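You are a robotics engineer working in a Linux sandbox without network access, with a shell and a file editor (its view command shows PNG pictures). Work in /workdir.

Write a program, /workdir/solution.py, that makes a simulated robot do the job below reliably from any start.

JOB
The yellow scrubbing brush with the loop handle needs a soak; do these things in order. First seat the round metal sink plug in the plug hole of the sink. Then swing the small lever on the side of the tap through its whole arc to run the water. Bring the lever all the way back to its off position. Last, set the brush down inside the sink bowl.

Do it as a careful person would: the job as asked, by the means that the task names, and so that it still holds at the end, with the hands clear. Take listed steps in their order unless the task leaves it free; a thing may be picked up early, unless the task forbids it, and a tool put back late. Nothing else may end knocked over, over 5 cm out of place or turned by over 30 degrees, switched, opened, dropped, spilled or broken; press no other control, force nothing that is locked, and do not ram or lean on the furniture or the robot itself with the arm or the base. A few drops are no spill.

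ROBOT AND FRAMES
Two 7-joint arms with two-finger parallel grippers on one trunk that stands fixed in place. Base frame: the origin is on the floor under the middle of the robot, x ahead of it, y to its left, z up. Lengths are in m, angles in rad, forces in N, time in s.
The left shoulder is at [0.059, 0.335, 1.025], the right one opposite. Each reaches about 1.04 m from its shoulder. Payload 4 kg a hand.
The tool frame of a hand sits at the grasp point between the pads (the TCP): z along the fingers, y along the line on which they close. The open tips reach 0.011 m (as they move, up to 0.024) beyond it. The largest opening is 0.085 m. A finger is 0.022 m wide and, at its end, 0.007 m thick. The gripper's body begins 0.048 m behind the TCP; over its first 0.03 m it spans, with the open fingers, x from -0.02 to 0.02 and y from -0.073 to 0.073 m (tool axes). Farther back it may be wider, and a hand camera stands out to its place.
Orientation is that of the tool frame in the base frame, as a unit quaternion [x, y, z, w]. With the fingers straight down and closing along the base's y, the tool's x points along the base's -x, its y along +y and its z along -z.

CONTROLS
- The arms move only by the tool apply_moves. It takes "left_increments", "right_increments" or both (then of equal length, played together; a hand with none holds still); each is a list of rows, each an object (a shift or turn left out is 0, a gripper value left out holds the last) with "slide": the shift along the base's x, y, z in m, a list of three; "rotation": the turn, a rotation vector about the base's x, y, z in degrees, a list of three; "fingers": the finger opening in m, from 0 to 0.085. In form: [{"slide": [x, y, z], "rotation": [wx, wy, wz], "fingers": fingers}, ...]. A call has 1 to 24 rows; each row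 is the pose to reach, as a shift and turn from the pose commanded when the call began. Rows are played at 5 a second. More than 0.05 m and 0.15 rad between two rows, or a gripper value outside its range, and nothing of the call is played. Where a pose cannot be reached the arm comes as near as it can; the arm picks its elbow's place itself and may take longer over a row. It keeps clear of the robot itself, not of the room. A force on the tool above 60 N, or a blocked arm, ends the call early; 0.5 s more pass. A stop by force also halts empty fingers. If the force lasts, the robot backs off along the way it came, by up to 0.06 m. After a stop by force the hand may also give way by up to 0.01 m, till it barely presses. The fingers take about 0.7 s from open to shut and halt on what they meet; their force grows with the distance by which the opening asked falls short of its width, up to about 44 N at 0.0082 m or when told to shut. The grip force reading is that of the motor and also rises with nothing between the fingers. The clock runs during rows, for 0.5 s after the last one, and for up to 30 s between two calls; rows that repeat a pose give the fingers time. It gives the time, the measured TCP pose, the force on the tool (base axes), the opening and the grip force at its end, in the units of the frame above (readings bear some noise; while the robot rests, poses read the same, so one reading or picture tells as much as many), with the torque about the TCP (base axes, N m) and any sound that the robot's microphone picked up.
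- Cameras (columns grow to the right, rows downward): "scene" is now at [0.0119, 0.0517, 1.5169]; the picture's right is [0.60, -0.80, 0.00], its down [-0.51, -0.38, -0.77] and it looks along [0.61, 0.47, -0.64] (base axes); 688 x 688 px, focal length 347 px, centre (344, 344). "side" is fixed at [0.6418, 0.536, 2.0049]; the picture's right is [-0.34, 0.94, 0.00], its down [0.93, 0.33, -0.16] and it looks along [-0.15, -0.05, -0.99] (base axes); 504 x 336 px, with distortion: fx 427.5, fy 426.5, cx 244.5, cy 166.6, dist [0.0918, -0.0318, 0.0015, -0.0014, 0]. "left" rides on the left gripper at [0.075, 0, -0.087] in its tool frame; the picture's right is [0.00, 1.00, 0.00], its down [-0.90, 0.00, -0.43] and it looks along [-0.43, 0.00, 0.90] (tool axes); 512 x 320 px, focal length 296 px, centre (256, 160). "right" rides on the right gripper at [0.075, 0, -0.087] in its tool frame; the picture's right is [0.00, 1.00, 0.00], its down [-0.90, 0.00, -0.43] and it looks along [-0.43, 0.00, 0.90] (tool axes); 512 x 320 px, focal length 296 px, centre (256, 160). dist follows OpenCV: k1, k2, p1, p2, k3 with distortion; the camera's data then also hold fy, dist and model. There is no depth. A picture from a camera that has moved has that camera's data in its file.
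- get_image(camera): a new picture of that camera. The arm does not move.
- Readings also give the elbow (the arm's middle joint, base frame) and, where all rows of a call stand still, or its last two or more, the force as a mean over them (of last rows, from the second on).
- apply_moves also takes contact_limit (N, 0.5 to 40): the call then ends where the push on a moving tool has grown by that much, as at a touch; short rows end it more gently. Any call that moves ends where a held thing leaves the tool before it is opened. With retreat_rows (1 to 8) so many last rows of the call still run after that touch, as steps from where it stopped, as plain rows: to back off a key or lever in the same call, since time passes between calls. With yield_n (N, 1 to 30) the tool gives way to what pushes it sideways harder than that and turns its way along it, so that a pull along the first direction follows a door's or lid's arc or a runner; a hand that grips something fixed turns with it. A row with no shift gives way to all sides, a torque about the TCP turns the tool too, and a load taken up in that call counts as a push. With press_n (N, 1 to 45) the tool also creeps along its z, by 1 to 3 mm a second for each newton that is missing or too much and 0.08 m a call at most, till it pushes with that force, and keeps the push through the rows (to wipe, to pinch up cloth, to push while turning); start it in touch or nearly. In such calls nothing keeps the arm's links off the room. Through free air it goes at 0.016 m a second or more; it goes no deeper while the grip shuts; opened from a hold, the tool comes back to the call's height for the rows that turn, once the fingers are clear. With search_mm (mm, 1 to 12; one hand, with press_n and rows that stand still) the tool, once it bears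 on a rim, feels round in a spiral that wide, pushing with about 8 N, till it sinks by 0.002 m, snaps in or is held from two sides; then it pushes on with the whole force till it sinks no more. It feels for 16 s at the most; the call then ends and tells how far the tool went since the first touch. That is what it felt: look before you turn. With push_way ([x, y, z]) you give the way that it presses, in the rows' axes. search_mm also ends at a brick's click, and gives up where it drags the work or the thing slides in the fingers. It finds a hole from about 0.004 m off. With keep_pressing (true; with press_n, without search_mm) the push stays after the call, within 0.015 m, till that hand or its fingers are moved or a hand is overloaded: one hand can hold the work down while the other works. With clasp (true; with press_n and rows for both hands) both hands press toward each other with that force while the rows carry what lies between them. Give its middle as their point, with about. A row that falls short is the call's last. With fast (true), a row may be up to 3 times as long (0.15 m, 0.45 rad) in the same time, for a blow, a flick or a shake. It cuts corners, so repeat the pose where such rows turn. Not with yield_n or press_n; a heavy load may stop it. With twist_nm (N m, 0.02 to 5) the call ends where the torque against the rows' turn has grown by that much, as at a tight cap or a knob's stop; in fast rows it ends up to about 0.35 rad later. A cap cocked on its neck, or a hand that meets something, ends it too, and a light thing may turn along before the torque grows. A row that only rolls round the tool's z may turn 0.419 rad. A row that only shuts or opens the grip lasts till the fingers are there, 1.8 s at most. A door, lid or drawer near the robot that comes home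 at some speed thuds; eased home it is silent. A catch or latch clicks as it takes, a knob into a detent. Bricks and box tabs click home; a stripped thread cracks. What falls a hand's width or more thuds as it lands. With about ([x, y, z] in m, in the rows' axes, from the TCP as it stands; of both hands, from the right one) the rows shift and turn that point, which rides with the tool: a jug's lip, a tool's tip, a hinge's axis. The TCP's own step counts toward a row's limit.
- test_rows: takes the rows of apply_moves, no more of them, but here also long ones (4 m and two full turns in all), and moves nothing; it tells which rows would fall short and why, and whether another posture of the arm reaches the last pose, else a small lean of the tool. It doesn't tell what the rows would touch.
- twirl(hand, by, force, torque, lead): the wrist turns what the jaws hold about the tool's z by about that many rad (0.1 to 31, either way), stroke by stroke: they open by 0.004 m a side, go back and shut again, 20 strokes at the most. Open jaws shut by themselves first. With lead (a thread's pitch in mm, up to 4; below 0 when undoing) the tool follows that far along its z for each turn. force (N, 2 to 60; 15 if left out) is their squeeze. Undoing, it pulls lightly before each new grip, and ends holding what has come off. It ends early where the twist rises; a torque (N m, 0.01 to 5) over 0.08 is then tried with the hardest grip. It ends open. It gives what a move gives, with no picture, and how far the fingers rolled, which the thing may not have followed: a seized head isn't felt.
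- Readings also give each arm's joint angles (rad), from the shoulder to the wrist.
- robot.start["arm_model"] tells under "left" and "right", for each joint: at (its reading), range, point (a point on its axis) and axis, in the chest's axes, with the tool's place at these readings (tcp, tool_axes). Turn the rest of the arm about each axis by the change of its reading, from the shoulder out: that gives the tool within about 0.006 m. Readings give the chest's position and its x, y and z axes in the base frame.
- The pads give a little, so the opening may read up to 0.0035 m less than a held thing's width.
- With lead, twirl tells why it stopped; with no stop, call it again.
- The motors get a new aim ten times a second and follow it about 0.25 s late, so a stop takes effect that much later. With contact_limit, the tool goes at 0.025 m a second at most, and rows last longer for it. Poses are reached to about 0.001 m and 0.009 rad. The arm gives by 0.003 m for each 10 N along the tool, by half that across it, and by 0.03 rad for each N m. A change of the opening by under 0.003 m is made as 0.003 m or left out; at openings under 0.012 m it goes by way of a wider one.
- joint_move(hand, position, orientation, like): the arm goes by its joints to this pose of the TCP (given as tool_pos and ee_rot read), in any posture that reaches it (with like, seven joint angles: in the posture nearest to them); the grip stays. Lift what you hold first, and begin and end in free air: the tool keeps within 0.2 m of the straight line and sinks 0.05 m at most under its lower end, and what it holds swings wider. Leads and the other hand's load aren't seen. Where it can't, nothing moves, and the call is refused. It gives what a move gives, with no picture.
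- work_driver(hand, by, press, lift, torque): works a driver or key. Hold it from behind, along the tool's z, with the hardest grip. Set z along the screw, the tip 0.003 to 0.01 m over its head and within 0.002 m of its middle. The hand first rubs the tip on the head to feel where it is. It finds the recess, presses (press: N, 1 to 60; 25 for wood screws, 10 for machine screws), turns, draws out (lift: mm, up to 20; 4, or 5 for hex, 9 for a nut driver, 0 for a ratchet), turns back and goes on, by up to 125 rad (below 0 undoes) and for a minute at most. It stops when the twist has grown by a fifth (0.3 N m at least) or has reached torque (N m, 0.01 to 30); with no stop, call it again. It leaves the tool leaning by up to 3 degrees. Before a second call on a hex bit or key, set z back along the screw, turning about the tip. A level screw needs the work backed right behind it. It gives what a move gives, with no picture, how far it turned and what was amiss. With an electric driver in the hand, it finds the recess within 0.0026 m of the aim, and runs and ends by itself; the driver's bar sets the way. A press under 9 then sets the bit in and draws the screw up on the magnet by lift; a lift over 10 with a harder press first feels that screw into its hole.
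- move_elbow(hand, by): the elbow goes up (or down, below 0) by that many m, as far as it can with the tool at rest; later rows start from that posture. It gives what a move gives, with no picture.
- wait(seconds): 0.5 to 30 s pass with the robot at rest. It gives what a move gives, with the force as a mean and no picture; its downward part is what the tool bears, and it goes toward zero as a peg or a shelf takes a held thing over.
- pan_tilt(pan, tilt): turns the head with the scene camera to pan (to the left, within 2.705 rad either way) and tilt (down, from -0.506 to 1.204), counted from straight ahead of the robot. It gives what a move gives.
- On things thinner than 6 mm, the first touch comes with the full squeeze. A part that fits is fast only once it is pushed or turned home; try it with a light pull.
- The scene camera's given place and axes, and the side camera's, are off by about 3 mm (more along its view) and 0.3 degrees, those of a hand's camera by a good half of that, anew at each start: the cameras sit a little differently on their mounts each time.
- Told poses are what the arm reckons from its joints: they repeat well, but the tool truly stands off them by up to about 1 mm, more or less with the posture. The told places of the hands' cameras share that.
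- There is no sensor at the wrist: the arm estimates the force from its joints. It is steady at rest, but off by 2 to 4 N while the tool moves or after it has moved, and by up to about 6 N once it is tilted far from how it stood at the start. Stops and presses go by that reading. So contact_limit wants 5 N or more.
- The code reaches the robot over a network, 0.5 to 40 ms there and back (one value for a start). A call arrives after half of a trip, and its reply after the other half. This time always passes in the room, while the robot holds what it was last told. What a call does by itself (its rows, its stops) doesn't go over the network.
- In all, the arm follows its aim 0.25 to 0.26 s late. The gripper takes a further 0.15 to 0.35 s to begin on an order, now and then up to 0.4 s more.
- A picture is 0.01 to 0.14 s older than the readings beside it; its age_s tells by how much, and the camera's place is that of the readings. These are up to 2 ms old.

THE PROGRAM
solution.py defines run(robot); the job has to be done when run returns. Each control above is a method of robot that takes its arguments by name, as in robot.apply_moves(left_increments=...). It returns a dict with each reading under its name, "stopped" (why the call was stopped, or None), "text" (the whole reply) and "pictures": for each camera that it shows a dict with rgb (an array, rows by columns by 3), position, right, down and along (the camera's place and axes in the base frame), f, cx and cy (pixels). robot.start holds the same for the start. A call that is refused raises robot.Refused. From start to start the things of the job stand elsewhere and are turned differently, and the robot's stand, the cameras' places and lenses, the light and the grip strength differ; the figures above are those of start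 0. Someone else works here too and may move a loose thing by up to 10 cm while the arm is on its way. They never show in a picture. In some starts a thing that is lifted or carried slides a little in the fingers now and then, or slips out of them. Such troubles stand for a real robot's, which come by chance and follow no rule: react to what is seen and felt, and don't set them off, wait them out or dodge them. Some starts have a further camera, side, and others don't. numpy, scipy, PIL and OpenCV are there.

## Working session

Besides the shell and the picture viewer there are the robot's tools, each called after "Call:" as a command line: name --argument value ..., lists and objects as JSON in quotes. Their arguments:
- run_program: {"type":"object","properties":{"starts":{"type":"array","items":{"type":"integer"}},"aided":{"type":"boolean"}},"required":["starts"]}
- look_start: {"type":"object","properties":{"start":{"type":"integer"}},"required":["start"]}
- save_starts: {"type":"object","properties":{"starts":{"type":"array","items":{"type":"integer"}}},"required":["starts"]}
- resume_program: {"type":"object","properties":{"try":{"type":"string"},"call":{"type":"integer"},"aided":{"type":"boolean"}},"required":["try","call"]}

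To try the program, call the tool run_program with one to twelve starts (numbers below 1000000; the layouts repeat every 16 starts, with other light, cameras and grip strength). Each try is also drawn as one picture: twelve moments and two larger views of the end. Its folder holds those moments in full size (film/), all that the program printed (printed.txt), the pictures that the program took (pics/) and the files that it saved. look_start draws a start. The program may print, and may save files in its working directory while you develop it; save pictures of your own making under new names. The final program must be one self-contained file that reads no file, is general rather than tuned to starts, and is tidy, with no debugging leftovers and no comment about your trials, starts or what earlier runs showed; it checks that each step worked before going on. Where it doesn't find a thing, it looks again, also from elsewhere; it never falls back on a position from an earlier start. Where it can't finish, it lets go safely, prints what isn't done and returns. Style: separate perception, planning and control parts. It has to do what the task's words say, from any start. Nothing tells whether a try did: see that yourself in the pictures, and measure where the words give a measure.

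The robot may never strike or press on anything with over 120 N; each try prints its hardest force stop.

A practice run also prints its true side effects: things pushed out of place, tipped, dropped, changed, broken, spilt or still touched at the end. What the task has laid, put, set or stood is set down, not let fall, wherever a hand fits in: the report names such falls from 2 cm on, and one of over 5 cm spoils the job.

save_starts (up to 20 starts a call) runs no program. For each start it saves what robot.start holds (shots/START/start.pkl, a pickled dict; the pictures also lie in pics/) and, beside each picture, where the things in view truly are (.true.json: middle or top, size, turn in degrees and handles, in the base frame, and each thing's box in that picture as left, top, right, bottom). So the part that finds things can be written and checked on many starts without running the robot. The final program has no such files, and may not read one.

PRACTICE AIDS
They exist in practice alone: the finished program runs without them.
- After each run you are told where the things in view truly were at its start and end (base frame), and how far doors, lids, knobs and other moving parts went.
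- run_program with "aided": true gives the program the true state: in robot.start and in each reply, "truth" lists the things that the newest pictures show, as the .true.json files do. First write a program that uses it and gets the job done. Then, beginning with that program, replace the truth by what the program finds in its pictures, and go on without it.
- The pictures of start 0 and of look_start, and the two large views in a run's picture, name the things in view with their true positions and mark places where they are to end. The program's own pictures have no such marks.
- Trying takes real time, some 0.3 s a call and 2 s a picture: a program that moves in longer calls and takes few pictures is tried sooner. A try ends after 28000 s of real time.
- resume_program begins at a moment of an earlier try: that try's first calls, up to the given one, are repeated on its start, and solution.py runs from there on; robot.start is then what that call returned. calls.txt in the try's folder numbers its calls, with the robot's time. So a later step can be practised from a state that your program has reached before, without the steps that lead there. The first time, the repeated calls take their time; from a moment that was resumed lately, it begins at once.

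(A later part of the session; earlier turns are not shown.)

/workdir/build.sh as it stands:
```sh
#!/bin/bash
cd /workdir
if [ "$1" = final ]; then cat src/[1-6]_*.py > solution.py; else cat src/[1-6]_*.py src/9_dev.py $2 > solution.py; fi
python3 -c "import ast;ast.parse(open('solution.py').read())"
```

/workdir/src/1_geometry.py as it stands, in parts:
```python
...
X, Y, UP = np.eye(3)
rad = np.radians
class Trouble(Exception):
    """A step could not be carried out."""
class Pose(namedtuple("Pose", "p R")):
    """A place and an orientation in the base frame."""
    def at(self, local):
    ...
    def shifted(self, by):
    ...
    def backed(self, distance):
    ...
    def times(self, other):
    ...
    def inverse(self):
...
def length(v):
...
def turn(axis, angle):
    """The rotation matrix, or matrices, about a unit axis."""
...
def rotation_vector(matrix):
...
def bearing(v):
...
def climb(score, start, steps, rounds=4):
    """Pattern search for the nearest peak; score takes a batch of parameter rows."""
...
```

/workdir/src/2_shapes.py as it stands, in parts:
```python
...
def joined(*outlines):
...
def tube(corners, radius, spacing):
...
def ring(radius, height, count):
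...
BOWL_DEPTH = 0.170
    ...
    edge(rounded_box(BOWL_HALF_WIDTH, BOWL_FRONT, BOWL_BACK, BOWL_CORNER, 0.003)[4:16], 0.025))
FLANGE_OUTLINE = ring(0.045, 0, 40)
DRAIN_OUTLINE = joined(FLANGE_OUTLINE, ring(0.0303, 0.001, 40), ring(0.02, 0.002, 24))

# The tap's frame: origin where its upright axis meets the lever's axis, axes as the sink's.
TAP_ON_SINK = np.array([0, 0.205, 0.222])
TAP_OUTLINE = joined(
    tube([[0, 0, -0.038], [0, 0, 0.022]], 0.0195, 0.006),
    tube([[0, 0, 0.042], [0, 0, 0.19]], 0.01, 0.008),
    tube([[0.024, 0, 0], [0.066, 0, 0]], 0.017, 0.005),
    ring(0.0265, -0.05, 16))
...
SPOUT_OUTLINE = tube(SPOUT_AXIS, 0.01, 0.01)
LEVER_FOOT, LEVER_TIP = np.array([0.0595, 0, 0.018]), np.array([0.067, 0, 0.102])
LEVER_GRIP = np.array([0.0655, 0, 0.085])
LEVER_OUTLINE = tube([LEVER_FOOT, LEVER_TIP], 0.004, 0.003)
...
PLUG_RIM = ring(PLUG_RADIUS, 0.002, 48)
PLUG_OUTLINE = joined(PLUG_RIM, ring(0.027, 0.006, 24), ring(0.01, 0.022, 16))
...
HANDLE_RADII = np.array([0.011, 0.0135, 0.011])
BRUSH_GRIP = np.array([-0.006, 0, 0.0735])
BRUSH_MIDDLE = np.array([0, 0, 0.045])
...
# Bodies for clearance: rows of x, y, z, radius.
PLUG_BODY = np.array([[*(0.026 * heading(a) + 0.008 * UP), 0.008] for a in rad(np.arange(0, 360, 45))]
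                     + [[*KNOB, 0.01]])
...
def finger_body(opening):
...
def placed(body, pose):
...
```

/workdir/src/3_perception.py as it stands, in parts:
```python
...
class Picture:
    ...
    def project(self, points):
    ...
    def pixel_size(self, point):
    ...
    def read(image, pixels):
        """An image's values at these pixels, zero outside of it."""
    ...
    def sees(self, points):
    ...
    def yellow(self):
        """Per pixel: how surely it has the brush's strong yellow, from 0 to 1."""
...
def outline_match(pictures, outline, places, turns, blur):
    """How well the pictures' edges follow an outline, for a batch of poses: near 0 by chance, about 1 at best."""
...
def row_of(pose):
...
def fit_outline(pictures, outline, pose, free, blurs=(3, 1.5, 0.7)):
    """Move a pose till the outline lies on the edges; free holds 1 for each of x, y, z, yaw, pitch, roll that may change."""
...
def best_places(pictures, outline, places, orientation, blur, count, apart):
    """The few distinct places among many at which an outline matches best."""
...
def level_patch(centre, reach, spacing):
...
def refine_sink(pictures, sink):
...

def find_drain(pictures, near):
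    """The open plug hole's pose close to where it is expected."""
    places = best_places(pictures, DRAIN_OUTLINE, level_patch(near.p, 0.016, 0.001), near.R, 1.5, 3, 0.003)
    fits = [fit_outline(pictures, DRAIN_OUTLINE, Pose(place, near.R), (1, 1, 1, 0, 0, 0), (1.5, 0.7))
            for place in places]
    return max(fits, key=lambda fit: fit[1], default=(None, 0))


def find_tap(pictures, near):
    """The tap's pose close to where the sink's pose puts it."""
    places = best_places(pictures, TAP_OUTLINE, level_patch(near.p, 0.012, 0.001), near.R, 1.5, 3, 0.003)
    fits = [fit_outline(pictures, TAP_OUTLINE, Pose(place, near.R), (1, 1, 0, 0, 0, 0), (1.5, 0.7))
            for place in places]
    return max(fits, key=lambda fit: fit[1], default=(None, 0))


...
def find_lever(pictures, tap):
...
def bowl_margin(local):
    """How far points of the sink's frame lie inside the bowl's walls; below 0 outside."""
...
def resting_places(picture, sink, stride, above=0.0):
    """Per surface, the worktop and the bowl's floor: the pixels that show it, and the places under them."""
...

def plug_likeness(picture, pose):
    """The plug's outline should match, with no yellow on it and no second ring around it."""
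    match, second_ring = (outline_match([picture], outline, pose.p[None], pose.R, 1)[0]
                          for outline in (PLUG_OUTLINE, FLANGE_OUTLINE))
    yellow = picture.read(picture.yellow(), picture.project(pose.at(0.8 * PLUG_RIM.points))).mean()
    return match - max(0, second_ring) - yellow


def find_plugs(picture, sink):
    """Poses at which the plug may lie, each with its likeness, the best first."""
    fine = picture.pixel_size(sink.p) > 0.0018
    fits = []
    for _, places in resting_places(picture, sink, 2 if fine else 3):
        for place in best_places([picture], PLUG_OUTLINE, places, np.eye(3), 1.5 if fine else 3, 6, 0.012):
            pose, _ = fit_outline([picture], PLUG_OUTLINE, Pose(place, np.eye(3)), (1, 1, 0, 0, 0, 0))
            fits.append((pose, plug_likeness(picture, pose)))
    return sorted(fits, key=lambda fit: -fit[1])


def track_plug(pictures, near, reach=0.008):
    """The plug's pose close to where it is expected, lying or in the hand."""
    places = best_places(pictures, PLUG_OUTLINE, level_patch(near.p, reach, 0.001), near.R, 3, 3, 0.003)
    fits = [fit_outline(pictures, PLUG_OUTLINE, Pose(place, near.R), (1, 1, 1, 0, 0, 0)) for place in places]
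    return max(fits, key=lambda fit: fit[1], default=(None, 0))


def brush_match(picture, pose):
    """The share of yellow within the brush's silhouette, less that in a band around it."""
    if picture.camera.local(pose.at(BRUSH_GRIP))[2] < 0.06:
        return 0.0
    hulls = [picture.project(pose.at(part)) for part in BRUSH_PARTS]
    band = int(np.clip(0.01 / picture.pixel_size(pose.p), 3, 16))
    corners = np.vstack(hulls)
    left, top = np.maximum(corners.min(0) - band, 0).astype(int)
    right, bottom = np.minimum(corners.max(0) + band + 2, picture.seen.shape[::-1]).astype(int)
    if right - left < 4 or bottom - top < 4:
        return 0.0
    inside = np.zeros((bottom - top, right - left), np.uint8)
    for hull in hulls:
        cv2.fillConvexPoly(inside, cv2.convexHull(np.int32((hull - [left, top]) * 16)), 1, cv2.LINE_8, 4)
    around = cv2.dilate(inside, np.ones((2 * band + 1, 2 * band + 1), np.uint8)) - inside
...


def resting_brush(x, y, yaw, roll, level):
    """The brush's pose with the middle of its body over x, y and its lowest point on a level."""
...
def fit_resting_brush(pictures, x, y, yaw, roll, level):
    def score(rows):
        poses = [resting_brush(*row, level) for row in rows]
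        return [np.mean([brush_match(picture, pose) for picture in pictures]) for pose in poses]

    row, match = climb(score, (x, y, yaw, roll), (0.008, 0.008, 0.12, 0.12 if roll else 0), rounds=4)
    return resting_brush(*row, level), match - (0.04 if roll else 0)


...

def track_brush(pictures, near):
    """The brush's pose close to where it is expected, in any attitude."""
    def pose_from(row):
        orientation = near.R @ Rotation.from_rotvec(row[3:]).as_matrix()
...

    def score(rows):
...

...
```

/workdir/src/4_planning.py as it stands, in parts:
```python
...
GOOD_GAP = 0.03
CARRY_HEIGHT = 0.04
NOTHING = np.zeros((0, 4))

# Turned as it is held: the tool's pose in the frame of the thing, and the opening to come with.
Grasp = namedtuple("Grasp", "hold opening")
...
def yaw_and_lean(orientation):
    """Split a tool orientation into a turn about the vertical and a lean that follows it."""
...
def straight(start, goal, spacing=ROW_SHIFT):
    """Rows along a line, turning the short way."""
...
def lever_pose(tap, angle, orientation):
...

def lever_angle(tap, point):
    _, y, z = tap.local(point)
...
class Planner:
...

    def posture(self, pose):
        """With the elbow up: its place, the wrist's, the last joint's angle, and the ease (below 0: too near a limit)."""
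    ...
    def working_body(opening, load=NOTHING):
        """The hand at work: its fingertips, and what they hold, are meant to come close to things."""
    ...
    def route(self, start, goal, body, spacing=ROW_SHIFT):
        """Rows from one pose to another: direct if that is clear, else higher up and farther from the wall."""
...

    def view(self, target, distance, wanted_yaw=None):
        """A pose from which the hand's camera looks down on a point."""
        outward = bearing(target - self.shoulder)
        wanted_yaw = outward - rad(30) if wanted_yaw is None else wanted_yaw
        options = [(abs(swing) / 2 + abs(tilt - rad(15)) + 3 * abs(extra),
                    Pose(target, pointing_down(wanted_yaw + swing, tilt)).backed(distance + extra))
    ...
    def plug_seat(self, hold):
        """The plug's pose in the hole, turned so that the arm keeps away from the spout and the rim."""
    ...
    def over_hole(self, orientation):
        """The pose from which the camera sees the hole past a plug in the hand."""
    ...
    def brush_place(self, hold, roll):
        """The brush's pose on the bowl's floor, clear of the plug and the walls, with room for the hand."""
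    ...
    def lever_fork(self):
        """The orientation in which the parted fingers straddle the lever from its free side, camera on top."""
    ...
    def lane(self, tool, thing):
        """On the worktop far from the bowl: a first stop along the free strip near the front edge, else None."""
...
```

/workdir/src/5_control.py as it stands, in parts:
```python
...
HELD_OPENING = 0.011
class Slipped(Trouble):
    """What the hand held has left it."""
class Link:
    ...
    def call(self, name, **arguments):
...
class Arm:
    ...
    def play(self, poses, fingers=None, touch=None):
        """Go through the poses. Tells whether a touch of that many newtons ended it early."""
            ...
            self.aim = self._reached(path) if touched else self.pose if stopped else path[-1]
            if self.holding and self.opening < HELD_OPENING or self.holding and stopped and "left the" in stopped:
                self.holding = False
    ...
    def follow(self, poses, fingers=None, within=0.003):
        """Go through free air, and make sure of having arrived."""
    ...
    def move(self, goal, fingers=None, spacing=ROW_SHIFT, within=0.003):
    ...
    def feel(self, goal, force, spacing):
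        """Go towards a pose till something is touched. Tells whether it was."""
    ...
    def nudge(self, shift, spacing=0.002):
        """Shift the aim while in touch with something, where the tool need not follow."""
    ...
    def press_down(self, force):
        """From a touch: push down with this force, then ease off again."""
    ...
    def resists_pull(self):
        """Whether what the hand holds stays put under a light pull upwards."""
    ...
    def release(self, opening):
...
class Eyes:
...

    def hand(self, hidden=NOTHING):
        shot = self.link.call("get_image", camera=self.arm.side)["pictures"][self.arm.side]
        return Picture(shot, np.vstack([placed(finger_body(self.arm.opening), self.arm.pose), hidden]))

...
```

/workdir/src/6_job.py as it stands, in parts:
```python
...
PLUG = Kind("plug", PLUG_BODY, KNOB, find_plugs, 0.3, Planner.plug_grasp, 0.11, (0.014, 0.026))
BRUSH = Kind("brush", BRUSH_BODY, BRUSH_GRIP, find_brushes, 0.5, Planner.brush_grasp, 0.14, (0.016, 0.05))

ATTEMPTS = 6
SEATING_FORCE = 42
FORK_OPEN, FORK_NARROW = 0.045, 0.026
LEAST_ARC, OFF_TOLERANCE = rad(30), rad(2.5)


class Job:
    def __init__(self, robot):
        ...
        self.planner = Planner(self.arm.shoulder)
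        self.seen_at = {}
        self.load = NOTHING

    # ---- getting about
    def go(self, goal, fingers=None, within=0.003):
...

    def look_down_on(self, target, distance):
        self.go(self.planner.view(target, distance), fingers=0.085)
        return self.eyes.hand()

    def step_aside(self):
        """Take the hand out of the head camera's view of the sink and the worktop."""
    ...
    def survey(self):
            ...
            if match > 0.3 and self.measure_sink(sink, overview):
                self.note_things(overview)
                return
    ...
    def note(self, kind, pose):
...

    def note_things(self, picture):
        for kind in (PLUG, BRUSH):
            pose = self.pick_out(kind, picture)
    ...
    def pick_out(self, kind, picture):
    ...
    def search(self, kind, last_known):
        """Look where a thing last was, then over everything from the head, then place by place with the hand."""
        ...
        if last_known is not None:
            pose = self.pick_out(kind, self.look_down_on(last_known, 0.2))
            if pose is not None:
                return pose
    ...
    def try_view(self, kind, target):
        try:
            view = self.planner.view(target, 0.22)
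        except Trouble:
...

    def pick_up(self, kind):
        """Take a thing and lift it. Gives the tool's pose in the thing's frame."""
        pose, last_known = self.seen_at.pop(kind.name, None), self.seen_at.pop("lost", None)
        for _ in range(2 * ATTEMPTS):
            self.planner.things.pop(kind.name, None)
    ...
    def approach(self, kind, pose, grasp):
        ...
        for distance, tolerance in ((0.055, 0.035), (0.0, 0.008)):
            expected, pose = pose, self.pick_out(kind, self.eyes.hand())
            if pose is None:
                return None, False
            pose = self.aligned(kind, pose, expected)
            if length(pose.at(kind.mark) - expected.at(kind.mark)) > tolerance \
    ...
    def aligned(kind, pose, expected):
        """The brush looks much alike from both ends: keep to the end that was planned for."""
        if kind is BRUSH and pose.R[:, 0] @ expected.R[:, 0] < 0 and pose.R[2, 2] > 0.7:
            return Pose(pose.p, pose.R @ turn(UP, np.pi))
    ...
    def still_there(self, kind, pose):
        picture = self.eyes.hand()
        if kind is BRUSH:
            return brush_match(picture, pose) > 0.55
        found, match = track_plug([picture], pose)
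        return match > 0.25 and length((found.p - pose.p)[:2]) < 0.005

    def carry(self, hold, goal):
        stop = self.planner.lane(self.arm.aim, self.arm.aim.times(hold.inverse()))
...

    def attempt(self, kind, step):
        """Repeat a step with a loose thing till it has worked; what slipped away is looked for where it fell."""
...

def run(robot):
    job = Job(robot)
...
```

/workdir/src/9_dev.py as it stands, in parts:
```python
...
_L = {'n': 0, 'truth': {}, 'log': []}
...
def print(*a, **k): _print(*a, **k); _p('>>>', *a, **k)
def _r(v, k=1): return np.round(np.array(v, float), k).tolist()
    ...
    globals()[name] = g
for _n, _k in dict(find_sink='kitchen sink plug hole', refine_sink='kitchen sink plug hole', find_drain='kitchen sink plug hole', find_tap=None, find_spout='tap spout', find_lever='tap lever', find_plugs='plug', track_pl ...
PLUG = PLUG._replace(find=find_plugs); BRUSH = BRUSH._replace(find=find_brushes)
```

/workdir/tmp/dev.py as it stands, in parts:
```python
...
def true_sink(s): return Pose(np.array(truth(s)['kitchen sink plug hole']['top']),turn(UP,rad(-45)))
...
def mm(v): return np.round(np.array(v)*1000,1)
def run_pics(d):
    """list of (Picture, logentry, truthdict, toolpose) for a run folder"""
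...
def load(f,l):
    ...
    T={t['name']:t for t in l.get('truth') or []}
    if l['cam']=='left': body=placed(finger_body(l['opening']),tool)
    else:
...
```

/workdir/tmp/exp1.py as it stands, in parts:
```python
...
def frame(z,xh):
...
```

```bash
cd /workdir && cat > tmp/t8.py <<'E'
exec(open('/workdir/tmp/dev.py').read())
D=[];HP=[];DR=[]
for d in sorted(glob.glob('/workdir/runs/00[78]_*')):
  s=int(d.split('start')[1]); R=[(load(f,l),l['who']) for f,l in run_pics(d) if l['cam']=='left']
  sink,m=refine_sink([p[0] for p,w in R if 'measure_sink' in w],true_sink(s))
  tap,m=find_tap([p[0] for p,w in R if 'measure_tap' in w],Pose(sink.at(TAP_ON_SINK),sink.R))
  for (pic,tool,T),w in R:
    if 'measure_tap' in w or 'read_lever' in w: D.append((pic,tap,rad(T['tap lever']['now'])))
    if pic.sees(sink.p[None])[0] and 'plug' in T or 'measure_sink' in w:
        inhole='plug' in T and length(np.array(T['plug']['centre'])-sink.p)<.03
        if 'plug' in T and not inhole and length(np.array(T['plug']['centre'])-sink.p)<.1: continue
        a=fit_outline([pic],DRAIN_OUTLINE,sink,(1,1,0,0,0,0),(1.5,.7)); b=fit_outline([pic],PLUG_OUTLINE,sink,(1,1,0,0,0,0),(1.5,.7))
        print(s,w[:12],'plug' if inhole else 'open',f'dist {length(pic.camera.p-sink.p):.2f} drain {a[1]:.2f} plug {b[1]:.2f}',mm(b[0].p-sink.p))
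def sc(o): return np.mean([outline_match([p],o,S.p[None],S.R@turn(X,a),1)[0] for p,S,a in D])
for r in (.0035,.004,.0045,.005):
    best=max((sc(tube([[a,0,.018],[b,0,.102]],r,.003)),a,b) for a in np.arange(.055,.063,.001) for b in np.arange(.062,.07,.001)); print(r,np.round(best,4))
    LEVER_OUTLINE=tube([[best[1],0,.018],[best[2],0,.102]],r,.003)
    e=np.array([np.degrees(find_lever([p],S)[0]-a) for p,S,a in D]); print(e.round(1))
E
python3 tmp/t8.py
```

```text
0 measure_sink open dist 0.54 drain 0.75 plug 0.68 [-1.3 -4.   0. ]
0 measure_sink open dist 0.48 drain 0.85 plug 0.66 [ 4.1 -2.7  0. ]
0 try_plug<sea open dist 0.23 drain 1.01 plug 0.58 [2.5 2.4 0. ]
0 try_plug<sea plug dist 0.14 drain 0.57 plug 0.44 [-2.1  2.4  0. ]
0 plug_at_hole plug dist 0.18 drain 0.65 plug 0.50 [5.3 2.7 0. ]
0 approach<pic plug dist 0.24 drain 0.62 plug 0.57 [5.4 2.4 0. ]
0 approach<pic plug dist 0.18 drain 0.63 plug 0.47 [5.2 2.8 0. ]
0 still_there< plug dist 0.13 drain 0.47 plug 0.27 [ 1.5 -0.9  0. ]
0 try_plug<sea open dist 0.23 drain 0.99 plug 0.59 [2.4 2.9 0. ]
0 try_plug<sea plug dist 0.14 drain 0.63 plug 0.42 [-2.2  2.3  0. ]
0 plug_at_hole plug dist 0.19 drain 0.61 plug 0.65 [6.3 3.8 0. ]
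0 brush_in_han plug dist 0.26 drain 0.63 plug 0.83 [6.7 7.4 0. ]
0 try_brush<pl plug dist 0.28 drain 0.62 plug 0.47 [4.5 1.9 0. ]
1 measure_sink open dist 0.55 drain 0.76 plug 0.65 [-2.2 -4.1  0. ]
1 measure_sink open dist 0.49 drain 0.85 plug 0.62 [ 2.7 -4.1  0. ]
1 try_plug<sea open dist 0.23 drain 1.00 plug 0.51 [2.2 0.6 0. ]
1 try_plug<sea plug dist 0.15 drain 0.48 plug 0.37 [-1.8 -1.6  0. ]
1 plug_at_hole plug dist 0.19 drain 0.58 plug 0.67 [1.3 0.5 0. ]
1 brush_in_han plug dist 0.26 drain 0.65 plug 0.76 [-0.2  0.2  0. ]
1 try_brush<pl plug dist 0.26 drain 0.63 plug 0.87 [-0.2  0.8  0. ]
2 measure_sink open dist 0.54 drain 0.78 plug 0.64 [ 0.7 -3.7  0. ]
2 measure_sink open dist 0.48 drain 0.90 plug 0.63 [ 2.3 -4.2  0. ]
2 try_plug<sea open dist 0.23 drain 1.01 plug 0.54 [1.9 3.3 0. ]
2 try_plug<sea plug dist 0.14 drain 0.47 plug 0.32 [-2.1  0.7  0. ]
2 plug_at_hole plug dist 0.19 drain 0.37 plug 0.65 [2.5 3.8 0. ]
2 brush_in_han plug dist 0.24 drain 0.29 plug 0.64 [-1.1  1.5  0. ]
2 try_brush<pl plug dist 0.27 drain 0.41 plug 0.61 [0.3 1.7 0. ]
3 measure_sink open dist 0.55 drain 0.76 plug 0.67 [-1.3 -4.7  0. ]
3 measure_sink open dist 0.49 drain 0.86 plug 0.64 [ 5.  -1.2  0. ]
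3 look_down_on open dist 0.33 drain 0.89 plug 0.59 [ 4.9 -2.3  0. ]
3 try_plug<sea open dist 0.23 drain 0.94 plug 0.55 [2.4 0.3 0. ]
3 try_plug<sea plug dist 0.14 drain 0.50 plug 0.35 [ 1.7 -1.2  0. ]
3 plug_at_hole plug dist 0.19 drain 0.51 plug 0.75 [3.9 3.1 0. ]
3 brush_in_han plug dist 0.26 drain 0.43 plug 0.64 [6.8 2.6 0. ]
3 try_brush<pl plug dist 0.27 drain 0.50 plug 0.43 [0.9 1.  0. ]
4 measure_sink open dist 0.54 drain 0.78 plug 0.64 [-0.4 -4.6  0. ]
4 measure_sink open dist 0.48 drain 0.86 plug 0.63 [ 2.8 -3.   0. ]
4 try_plug<sea open dist 0.23 drain 1.00 plug 0.53 [0.7 0.1 0. ]
4 try_plug<sea plug dist 0.14 drain 0.58 plug 0.33 [-2.4 -2.1  0. ]
4 plug_at_hole plug dist 0.19 drain 0.52 plug 0.69 [1.6 0.5 0. ]
4 approach<pic plug dist 0.70 drain 0.46 plug 0.71 [1.2 3.5 0. ]
5 measure_sink open dist 0.55 drain 0.75 plug 0.71 [ 1.7 -5.   0. ]
5 measure_sink open dist 0.49 drain 0.87 plug 0.66 [ 4.5 -1.8  0. ]
5 try_plug<sea open dist 0.23 drain 0.99 plug 0.62 [ 1.6 -0.4  0. ]
5 try_plug<sea plug dist 0.14 drain 0.49 plug 0.36 [ 2.6 -0.1  0. ]
5 plug_at_hole plug dist 0.19 drain 0.60 plug 0.72 [3.2 0.6 0. ]
5 brush_in_han plug dist 0.22 drain 0.44 plug 0.75 [-2.4 -0.2  0. ]
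5 try_brush<pl plug dist 0.24 drain 0.48 plug 0.81 [-2.6 -0.8  0. ]
6 measure_sink open dist 0.54 drain 0.77 plug 0.66 [ 4.6 -3.1  0. ]
6 measure_sink open dist 0.48 drain 0.85 plug 0.64 [ 4.7 -2.1  0. ]
6 try_plug<sea open dist 0.23 drain 1.01 plug 0.55 [1.9 1.6 0. ]
6 try_plug<sea plug dist 0.14 drain 0.60 plug 0.34 [-2.1 -0.9  0. ]
6 plug_at_hole plug dist 0.19 drain 0.60 plug 0.77 [2.5 3.3 0. ]
6 brush_in_han plug dist 0.25 drain 0.51 plug 0.71 [3.8 0.5 0. ]
6 try_brush<pl plug dist 0.30 drain 0.65 plug 0.93 [3.7 1.  0. ]
0.0035 [0.5881 0.056  0.063 ]
[-0.8  0.   2.2  0.  -0.2 -0.5  1.7 -0.8 -0.5 -1.   1.  -1.2 -0.2 -0.2
  1.2  0.   0.2 -0.2  2.2  1.2 -1.   0.   2.2  0.  -0.5  0.2  1.5  0.4]
0.004 [0.6051 0.059  0.063 ]
[ 0.2  0.2  2.8  0.2  0.8 -0.5  2.2 -0.8  0.5 -1.   1.7 -1.   0.8  0.
  2.   0.   1.2 -0.5  2.8  1.2  0.2  0.2  2.8  0.5  0.2  0.2  2.2  0.6]
0.0045 [0.6017 0.059  0.063 ]
[ 0.   0.2 -1.   0.2  0.2 -0.8  3.  -1.   0.2 -1.2  2.  -1.5  0.5 -0.2
  2.5 -0.2  0.8 -0.8  3.3  1.2  0.2  0.   3.5  0.5 -0.2  0.   2.2  0.4]
0.005 [0.5645 0.059  0.064 ]
[ 3.5 -0.2 -1.  -0.2  0.8 -0.5  4.  -0.8  1.  -1.2  2.8 -1.2  1.2 -0.2
  3.  -0.2  1.2 -0.8  3.8  1.2  1.2  0.   4.   0.   0.2  0.   3.3  0.4]
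```

```bash
cd /workdir && python3 - <<'E'
import re
s=open('src/2_shapes.py').read()
s=s.replace("np.array([0.0595, 0, 0.018]), np.array([0.067, 0, 0.102])","np.array([0.059, 0, 0.018]), np.array([0.063, 0, 0.102])")
s=s.replace("LEVER_GRIP = np.array([0.0655, 0, 0.085])","LEVER_GRIP, LEVER_ARC = np.array([0.063, 0, 0.081]), rad(40)")
s=s.replace("BRUSH_GRIP = np.array([-0.006, 0, 0.0735])","BRUSH_GRIP = np.array([0, 0, 0.0735])")
s=s.replace("FLANGE_OUTLINE = ring(0.045, 0, 40)\nDRAIN_OUTLINE = joined(FLANGE_OUTLINE, ring(0.0303","DRAIN_OUTLINE = joined(ring(0.045, 0, 40), ring(0.0303")
s=s.replace("ring(0.02, 0.002, 24))\n","ring(0.02, 0.002, 24))\nDRAIN_GAP, AROUND_DRAIN = ring(0.025, 0.001, 36), ring(0.054, 0, 36)\n")
open('src/2_shapes.py','w').write(s)

s=open('src/3_perception.py').read()
s=s.replace('''def find_drain(pictures, near):
    """The open plug hole's pose close to where it is expected."""
    places = best_places(pictures, DRAIN_OUTLINE, level_patch(near.p, 0.016, 0.001), near.R, 1.5, 3, 0.003)
    fits = [fit_outline(pictures, DRAIN_OUTLINE, Pose(place, near.R), (1, 1, 1, 0, 0, 0), (1.5, 0.7))
            for place in places]
    return max(fits, key=lambda fit: fit[1], default=(None, 0))


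def find_tap(pictures, near):
    """The tap's pose close to where the sink's pose puts it."""
    places = best_places(pictures, TAP_OUTLINE, level_patch(near.p, 0.012, 0.001), near.R, 1.5, 3, 0.003)
    fits = [fit_outline(pictures, TAP_OUTLINE, Pose(place, near.R), (1, 1, 0, 0, 0, 0), (1.5, 0.7))
            for place in places]
    return max(fits, key=lambda fit: fit[1], default=(None, 0))
''','''def find_near(pictures, outline, near, reach, free=(1, 1, 0, 0, 0, 0)):
    """The pose of an outline, and its match, within reach of where it is expected."""
    places = best_places(pictures, outline, level_patch(near.p, reach, 0.001), near.R, 1.5, 4, 0.003)
    fits = [fit_outline(pictures, outline, Pose(place, near.R), free, (1.5, 0.7)) for place in places]
    return max(fits, key=lambda fit: fit[1], default=(near, 0))


def find_drain(picture, sink):
    return find_near([picture], DRAIN_OUTLINE, sink, 0.016)


def find_tap(pictures, near):
    return find_near(pictures, TAP_OUTLINE, near, 0.012)


def drain_darkness(picture, sink):
    """Near 1 where the black gap of the open drain shows, near 0 where something bright covers it."""
    drain, _ = find_drain(picture, sink)
    levels = []
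    for circle, share in ((DRAIN_GAP, 75), (AROUND_DRAIN, 50)):
        points = drain.at(circle.points)
        points = points[picture.sees(points)]
        if len(points) < 8:
            return 1.0
        levels.append(np.percentile(picture.read(picture.rgb, picture.project(points)).mean(1), share))
    return 1 - levels[0] / max(levels[1], 1)
''')
a=s.index("def plug_likeness"); b=s.index("def brush_match")
s=s[:a]+'''def plug_likeness(picture, pose):
    """The plug's outline should match, with no yellow on it."""
    match = outline_match([picture], PLUG_OUTLINE, pose.p[None], pose.R, 1)[0]
    return match - picture.read(picture.yellow(), picture.project(pose.at(0.8 * PLUG_RIM.points))).mean()


def find_plugs(picture, sink):
    """Poses at which the plug may lie, each with its likeness, the best first."""
    fine = picture.pixel_size(sink.p) > 0.0018
    keep_off = 0.028 if drain_darkness(picture, sink) > 0.5 else -1
    fits = []
    for _, places in resting_places(picture, sink, 2 if fine else 3):
        places = places[length(places - sink.p) > keep_off]
        for place in best_places([picture], PLUG_OUTLINE, places, np.eye(3), 1.5 if fine else 3, 6, 0.012):
            pose, _ = fit_outline([picture], PLUG_OUTLINE, Pose(place, np.eye(3)), (1, 1, 0, 0, 0, 0))
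            if length(pose.p - sink.p) > keep_off:
                fits.append((pose, plug_likeness(picture, pose)))
    return sorted(fits, key=lambda fit: -fit[1])


def track_plug(picture, near):
    """The pose of the plug in the hand, close to where it is expected."""
    return find_near([picture], PLUG_OUTLINE, near, 0.008, (1, 1, 1, 0, 0, 0))


'''+s[b:]
s=s[:s.index("\n\ndef track_brush")]+"\n\n"
s=s.replace('''    def score(rows):
        poses = [resting_brush(*row, level) for row in rows]''','''    def score(rows):
        poses = [resting_brush(*row, roll, level) for row in rows]''')
s=s.replace('''    row, match = climb(score, (x, y, yaw, roll), (0.008, 0.008, 0.12, 0.12 if roll else 0), rounds=4)
    return resting_brush(*row, level), match - (0.04 if roll else 0)''','''    row, match = climb(score, (x, y, yaw), (0.008, 0.008, 0.12))
    return resting_brush(*row, roll, level), match - (0.04 if roll else 0)''')
open('src/3_perception.py','w').write(s)

s=open('src/4_planning.py').read()
s=s.replace("CARRY_HEIGHT = 0.04","CARRY_HEIGHT = 0.05")
s=s.replace("# Turned as it is held: the tool's pose in the frame of the thing, and the opening to come with.","# The tool's pose in the frame of the thing, and the opening with which the fingers arrive.")
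s=s.replace('''    def view(self, target, distance, wanted_yaw=None):
        """A pose from which the hand's camera looks down on a point."""
        outward = bearing(target - self.shoulder)
        wanted_yaw = outward - rad(30) if wanted_yaw is None else wanted_yaw
''','''    def view(self, target, distance, start):
        """A pose, turned little from the start, from which the hand's camera looks down on a point."""
        wanted_yaw, _ = yaw_and_lean(start.R)
''')
open('src/4_planning.py','w').write(s)

s=open('src/5_control.py').read()
s=s.replace('''if self.holding and self.opening < HELD_OPENING or self.holding and stopped and "left the" in stopped:''','''if self.holding and (self.opening < HELD_OPENING or "left the tool" in (stopped or "")):''')
s=s.replace('''    def hand(self, hidden=NOTHING):''','''    def hand(self):''')
s=s.replace('''np.vstack([placed(finger_body(self.arm.opening), self.arm.pose), hidden]))''','''placed(finger_body(self.arm.opening) + [0, 0, 0, 0.002], self.arm.pose))''')
open('src/5_control.py','w').write(s)

s=open('src/6_job.py').read()
s=s.replace('''ATTEMPTS = 6
SEATING_FORCE = 42
FORK_OPEN, FORK_NARROW = 0.045, 0.026
LEAST_ARC, OFF_TOLERANCE = rad(30), rad(2.5)
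''','''ATTEMPTS = 10
SEATING_FORCES = (42, 48)
LEVER_FORCES = (16, 26, 40)
FORK_OPEN, FORK_NARROW = 0.045, 0.026
''')
s=s.replace("        self.seen_at = {}\n","        self.seen_at = {}\n        self.lever = 0.0\n")
s=s.replace('''    def look_down_on(self, target, distance):
        self.go(self.planner.view(target, distance), fingers=0.085)
        return self.eyes.hand()

''','')
s=s.replace('''            pose = self.pick_out(kind, self.look_down_on(last_known, 0.2))
''','''            pose = self.try_view(kind, last_known)
''')
s=s.replace("self.planner.view(target, 0.22)","self.planner.view(target, 0.22, self.arm.aim)")
s=s.replace('''    def pick_up(self, kind):
        """Take a thing and lift it. Gives the tool's pose in the thing's frame."""
        pose, last_known = self.seen_at.pop(kind.name, None), self.seen_at.pop("lost", None)
        for _ in range(2 * ATTEMPTS):''','''    def pick_up(self, kind, last_known):
        """Take a thing and lift it. Gives the tool's pose in the thing's frame."""
        pose = self.seen_at.pop(kind.name, None)
        for _ in range(ATTEMPTS):''')
s=s.replace('''            expected, pose = pose, self.pick_out(kind, self.eyes.hand())
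            if pose is None:
                return None, False
''','''            picture = self.eyes.hand()
            if kind is PLUG:
                self.note_things(picture, [BRUSH])
            expected, pose = pose, self.pick_out(kind, picture)
            if pose is None:
                return None, False
''')
s=s.replace('''    def note_things(self, picture):
        for kind in (PLUG, BRUSH):''','''    def note_things(self, picture, kinds):
        for kind in kinds:''').replace("self.note_things(overview)","self.note_things(overview, [PLUG, BRUSH])")
s=s.replace(" < 0 and pose.R[2, 2] > 0.7:"," < 0:")
s=s.replace('''        found, match = track_plug([picture], pose)
''','''        found, match = find_near([picture], PLUG_OUTLINE, pose, 0.008)
''')
a=s.index("    def attempt(self")
s=s[:a]+'''    def set_down(self, reach):
        """Lower what the hand holds till it stands, then open and draw back. Tells whether it met a support."""
        landed = self.arm.feel(self.arm.aim.shifted(-reach * UP), 6, 0.003)
        if landed:
            self.arm.press_down(10)
        self.arm.release(min(0.085, self.arm.opening + 0.03))
        self.arm.move(self.arm.aim.backed(0.06), spacing=0.02)
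        return landed

    def under_hand(self):
        """The point of the worktop, or of the bowl's floor, that lies under the hand."""
        local = self.planner.sink.local(self.arm.pose.p)
        local[2] = 0 if bowl_margin(local) > 0 else BOWL_DEPTH
        return self.planner.sink.at(local)

    def attempt(self, kind, put):
        """Pick a thing up and put it in its place, again if it slips away or does not end up there."""
        last_known = None
        for _ in range(ATTEMPTS):
            try:
                if put(self.pick_up(kind, last_known)):
                    return
                print(f"The {kind.name} is not in its place yet; taking it again.")
                last_known = self.under_hand()
            except Slipped:
                print(f"The {kind.name} slipped out of the fingers; looking for it.")
                last_known = self.under_hand()
                self.arm.move(self.arm.aim.backed(0.04))
        raise Trouble(f"the {kind.name} would not stay where it belongs")

    # ---- the plug

    def seat_plug(self):
        self.attempt(PLUG, self.put_plug)

    def put_plug(self, hold):
        tool = self.planner.plug_seat(hold).times(hold)
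        self.carry(hold, self.planner.over_hole(tool.R))
        picture = self.eyes.hand()
        hole, match = find_drain(picture, self.planner.sink)
        if match < 0.4:
            hole = self.planner.sink
        hold = self.lower_plug(picture, hold, hole.p + 0.05 * UP)
        hold = self.lower_plug(self.eyes.hand(), hold, hole.p + 0.014 * UP)
        self.arm.nudge((hole.p - self.arm.pose.times(hold.inverse()).p) * [1, 1, 0])
        fast = self.arm.feel(self.arm.aim.shifted(-0.03 * UP), 6, 0.0015) and self.press_plug_home()
        self.arm.release(0.045)
        self.arm.move(self.arm.aim.backed(0.06), spacing=0.02)
        plug, match = find_near([self.eyes.hand()], PLUG_OUTLINE, Pose(hole.p, np.eye(3)), 0.015)
        if match < 0.3:
            return False
        self.note(PLUG, plug)
        offset = length(plug.p - hole.p)
        print(f"Plug pressed in {offset * 1000:.1f} mm off centre; it {'holds' if fast else 'gives'} under a light pull.")
        return offset < (0.0035 if fast else 0.002)

    def lower_plug(self, picture, hold, goal):
        """See how the plug sits in the fingers and bring it to a point. Gives the hold as seen."""
        plug = self.arm.pose.times(hold.inverse())
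        seen, match = track_plug(picture, plug)
        if match > 0.3:
            plug = seen
        hold = plug.inverse().times(self.arm.pose)
        self.arm.move(self.arm.pose.shifted(goal - plug.p), spacing=0.02, within=0.0015)
        return hold

    def press_plug_home(self):
        """Tells whether the plug holds afterwards."""
        for force in SEATING_FORCES:
            self.arm.press_down(force)
            if self.arm.resists_pull():
                return True
        self.arm.press_down(SEATING_FORCES[-1])
        return False

    # ---- the lever

    def run_water(self):
        self.measure_tap()
        try:
            self.bring_lever(LEVER_ARC)
        finally:
            self.bring_lever(0.0)
        self.planner.note_lever()

    def measure_tap(self):
        """Find the tap from two sides, and the lever's angle."""
        near = lever_pose(self.planner.tap, 0, self.planner.lever_fork())
        pictures = []
        for view in (near.backed(0.16).shifted(-0.1 * self.planner.tap.R[:, 1]), near.backed(0.08)):
            self.go(view, fingers=0.085)
            pictures.append(self.eyes.hand())
        tap, match = find_tap(pictures, self.planner.tap)
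        if match < 0.25:
            raise Trouble("the tap was not found")
        self.planner.tap = tap
        self.lever, _ = find_lever(pictures, tap)

    def bring_lever(self, stop):
        """Lead the lever to one end of its arc, more firmly each time, till the camera shows it there."""
        tap, fork = self.planner.tap, self.planner.lever_fork()
        for force in LEVER_FORCES:
            felt = self.throw_lever(fork, stop, force)
            self.arm.move(lever_pose(tap, LEVER_ARC / 4, fork).backed(0.08))
            self.lever, match = find_lever([self.eyes.hand()], tap)
            if match > 0.3 and abs(self.lever - stop) < rad(4.5 if felt else 1.5):
                print(f"The lever stands at {np.degrees(abs(self.lever)):.0f} degrees.")
                return
        raise Trouble("the lever did not reach the end of its arc")

    def throw_lever(self, fork, stop, force):
        """Lead the lever between the parted fingers towards a stop, then draw off. Tells whether the stop was felt."""
        tap, way = self.planner.tap, 1 if stop else -1
        around = lever_pose(tap, self.lever, fork)
        self.arm.move(around.backed(0.06), fingers=FORK_OPEN)
        felt = False
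        if not self.arm.feel(around, 10, 0.005):
            self.arm.release(FORK_NARROW)
            near_stop = stop - way * rad(8)
            if way * (near_stop - self.lever) < rad(15):
                felt = self.arm.play(lever_arc(tap, self.lever, stop + way * rad(15), fork), touch=force)
            elif not self.arm.play(lever_arc(tap, self.lever, near_stop, fork), touch=force):
                felt = self.arm.play(lever_arc(tap, near_stop, stop + way * rad(15), fork), touch=8)
            eased = lever_pose(tap, lever_angle(tap, self.arm.pose.p) - way * rad(4), fork)
            self.arm.play(straight(self.arm.aim, eased, 0.005))
            self.arm.release(FORK_OPEN)
        self.arm.move(self.arm.aim.backed(0.07), spacing=0.02)
        return felt

    # ---- the brush

    def place_brush(self):
        self.attempt(BRUSH, self.put_brush)

    def put_brush(self, hold):
        roll = row_of(self.arm.pose.times(hold.inverse()))[5]
        place = self.planner.brush_place(hold, roll)
        self.carry(hold, place.times(hold).shifted(0.04 * UP))
        landed = self.set_down(0.06)
        brush = self.pick_out(BRUSH, self.eyes.hand())
        if brush is None:
            brush = self.search(BRUSH, place.p)
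        self.note(BRUSH, brush)
        local = self.planner.sink.local(brush.at(BRUSH_MIDDLE))
        return landed and bowl_margin(local) > 0 and local[2] < BOWL_DEPTH / 2

    # ---- the end

    def let_go(self):
        """Set down whatever is still held, and take the hand clear of everything."""
        if self.arm.holding:
            self.set_down(self.arm.pose.p[2] - self.under_hand()[2])
        if self.planner.sink is not None:
            self.step_aside()


'''+s[s.index("def run(robot)"):]
open('src/6_job.py','w').write(s)

s=open('src/4_planning.py').read()
s=s.replace('''def lever_angle(tap, point):''','''def lever_arc(tap, start, end, orientation):
    count = int(np.clip(abs(end - start) / rad(1.2), 1, 24))
    return [lever_pose(tap, angle, orientation) for angle in np.linspace(start, end, count + 1)[1:]]


def lever_angle(tap, point):''')
s=s.replace('''    def posture(self, pose):''','''    def note_lever(self):
        """Keep clear of the lever from now on."""
        self.things["lever"] = placed(LEVER_BODY, self.tap)

    def posture(self, pose):''')
open('src/4_planning.py','w').write(s)
s=open('src/2_shapes.py').read()
s=s.replace('''PLUG_BODY = np''','''LEVER_BODY = np.array([[*point, 0.015] for point in np.linspace(LEVER_FOOT, LEVER_TIP, 5)])
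PLUG_BODY = np''')
open('src/2_shapes.py','w').write(s)
s=open('src/9_dev.py').read()
s=s.replace(", track_brush='scrubbing brush'","")
open('src/9_dev.py','w').write(s)
s=open('tmp/dev.py').read()
s=s.replace("body=placed(finger_body(l['opening']),tool)","body=placed(finger_body(l['opening'])+[0,0,0,.002],tool)")
open('tmp/dev.py','w').write(s)
E
./build.sh; cat > tmp/t9.py <<'E'
exec(open('/workdir/tmp/dev.py').read())
o=[];c=[]
for d in sorted(glob.glob('/workdir/runs/00[78]_*')):
  s=int(d.split('start')[1]); sink=true_sink(s); seated=False
  for f,l in run_pics(d):
    pic,tool,T=load(f,l); w=l['who']
    if not pic.sees(sink.p[None])[0]: continue
    if 'plug' in T: dist=length(np.array(T['plug']['centre'])-sink.p)
    else: continue
    v=(round(float(drain_darkness(pic,sink)),2),l['cam'][0])
    if dist<.02: c.append(v)
    elif dist>.1: o.append(v)
print('open',sorted(o)); print('closed',sorted(c))
E
python3 tmp/t9.py
```

```text
open [(0.58, 's'), (0.59, 's'), (0.61, 's'), (0.72, 's'), (0.74, 's'), (0.75, 's'), (0.78, 'l'), (0.79, 'l'), (0.8, 'l'), (0.8, 'l'), (0.81, 'l'), (0.81, 'l'), (0.81, 'l'), (0.81, 'l'), (0.81, 'l'), (0.81, 'l'), (0.81, 'l'), (0.81, 'l'), (0.81, 's'), (0.82, 'l'), (0.82, 'l'), (0.83, 'l'), (0.83, 'l'), (0.83, 'l'), (0.84, 'l'), (0.84, 'l'), (0.84, 'l'), (0.84, 'l'), (0.84, 'l'), (0.86, 'l')]
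closed [(-0.53, 'l'), (-0.5, 'l'), (-0.34, 'l'), (-0.13, 'l'), (-0.12, 'l'), (-0.05, 'l'), (-0.02, 'l'), (-0.01, 'l'), (0.0, 'l'), (0.02, 'l'), (0.06, 'l'), (0.08, 'l'), (0.08, 'l'), (0.16, 'l'), (0.19, 'l'), (0.2, 'l'), (0.2, 'l'), (0.26, 'l'), (0.26, 'l'), (0.27, 'l'), (0.27, 'l'), (0.27, 'l'), (0.28, 'l'), (0.32, 'l'), (0.61, 'l')]
```

```bash
cd /workdir && sed -i 's/drain_darkness(picture, sink) > 0.5/drain_darkness(picture, sink) > 0.45/' src/3_perception.py && cat > tmp/drop.py <<'E'

# ---- drop experiment: lets go of each thing once near the rim while carrying
_carry = Job.carry; _dropped = set()
def _dcarry(self, hold, goal):
    name = 'plug' if len(self.load) == len(PLUG_BODY) else 'brush'
    if name in _dropped or name not in DROP: return _carry(self, hold, goal)
    _dropped.add(name)
    rng = np.random.default_rng(int(abs(self.arm.pose.p[0] * 1e5 + self.planner.sink.p[1] * 1e6)))
    stop = self.planner.lane(self.arm.aim, self.arm.aim.times(hold.inverse()))
    if stop is not None: self.go(stop)
    rows = self.planner.route(self.arm.aim, goal, self.planner.working_body(.02, self.load), .03)
    want = rng.uniform(*DROP[name])
    k = next(i for i, r in enumerate(rows) if bowl_margin(self.planner.sink.local(r.p)) > want - .075)
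    if k > 8: self.arm.follow(rows[:k - 8]); rows = rows[k - 8:]; k = 8
    a = self.arm.aim; rows = rows[:k + 5]
    R_ = [{"slide": (p.p - a.p).tolist(), "rotation": np.degrees(rotation_vector(p.R @ a.R.T)).tolist()} for p in rows]
    R_[k]['fingers'] = .06
    self.link.call('apply_moves', left_increments=R_); self.arm.aim = rows[-1]; self.arm.holding = False
    self.link.call('wait', seconds=1.5); self.link.call('get_image', camera='left')
    t = _L['truth'].get({'brush': 'scrubbing brush'}.get(name, name))
    print('DROP', name, round(want, 3), t and (_r(self.planner.sink.local(t['centre']), 3), t['yaw'], t['tilt'], t['foot_top_z'], t['size']))
    raise Slipped('x')
Job.carry = _dcarry
Job.run_water = lambda self: None
DROP = {'plug': (-.04, .01), 'brush': (-.05, .02)}
E
./build.sh dev tmp/drop.py
```

```text
(no output)
```

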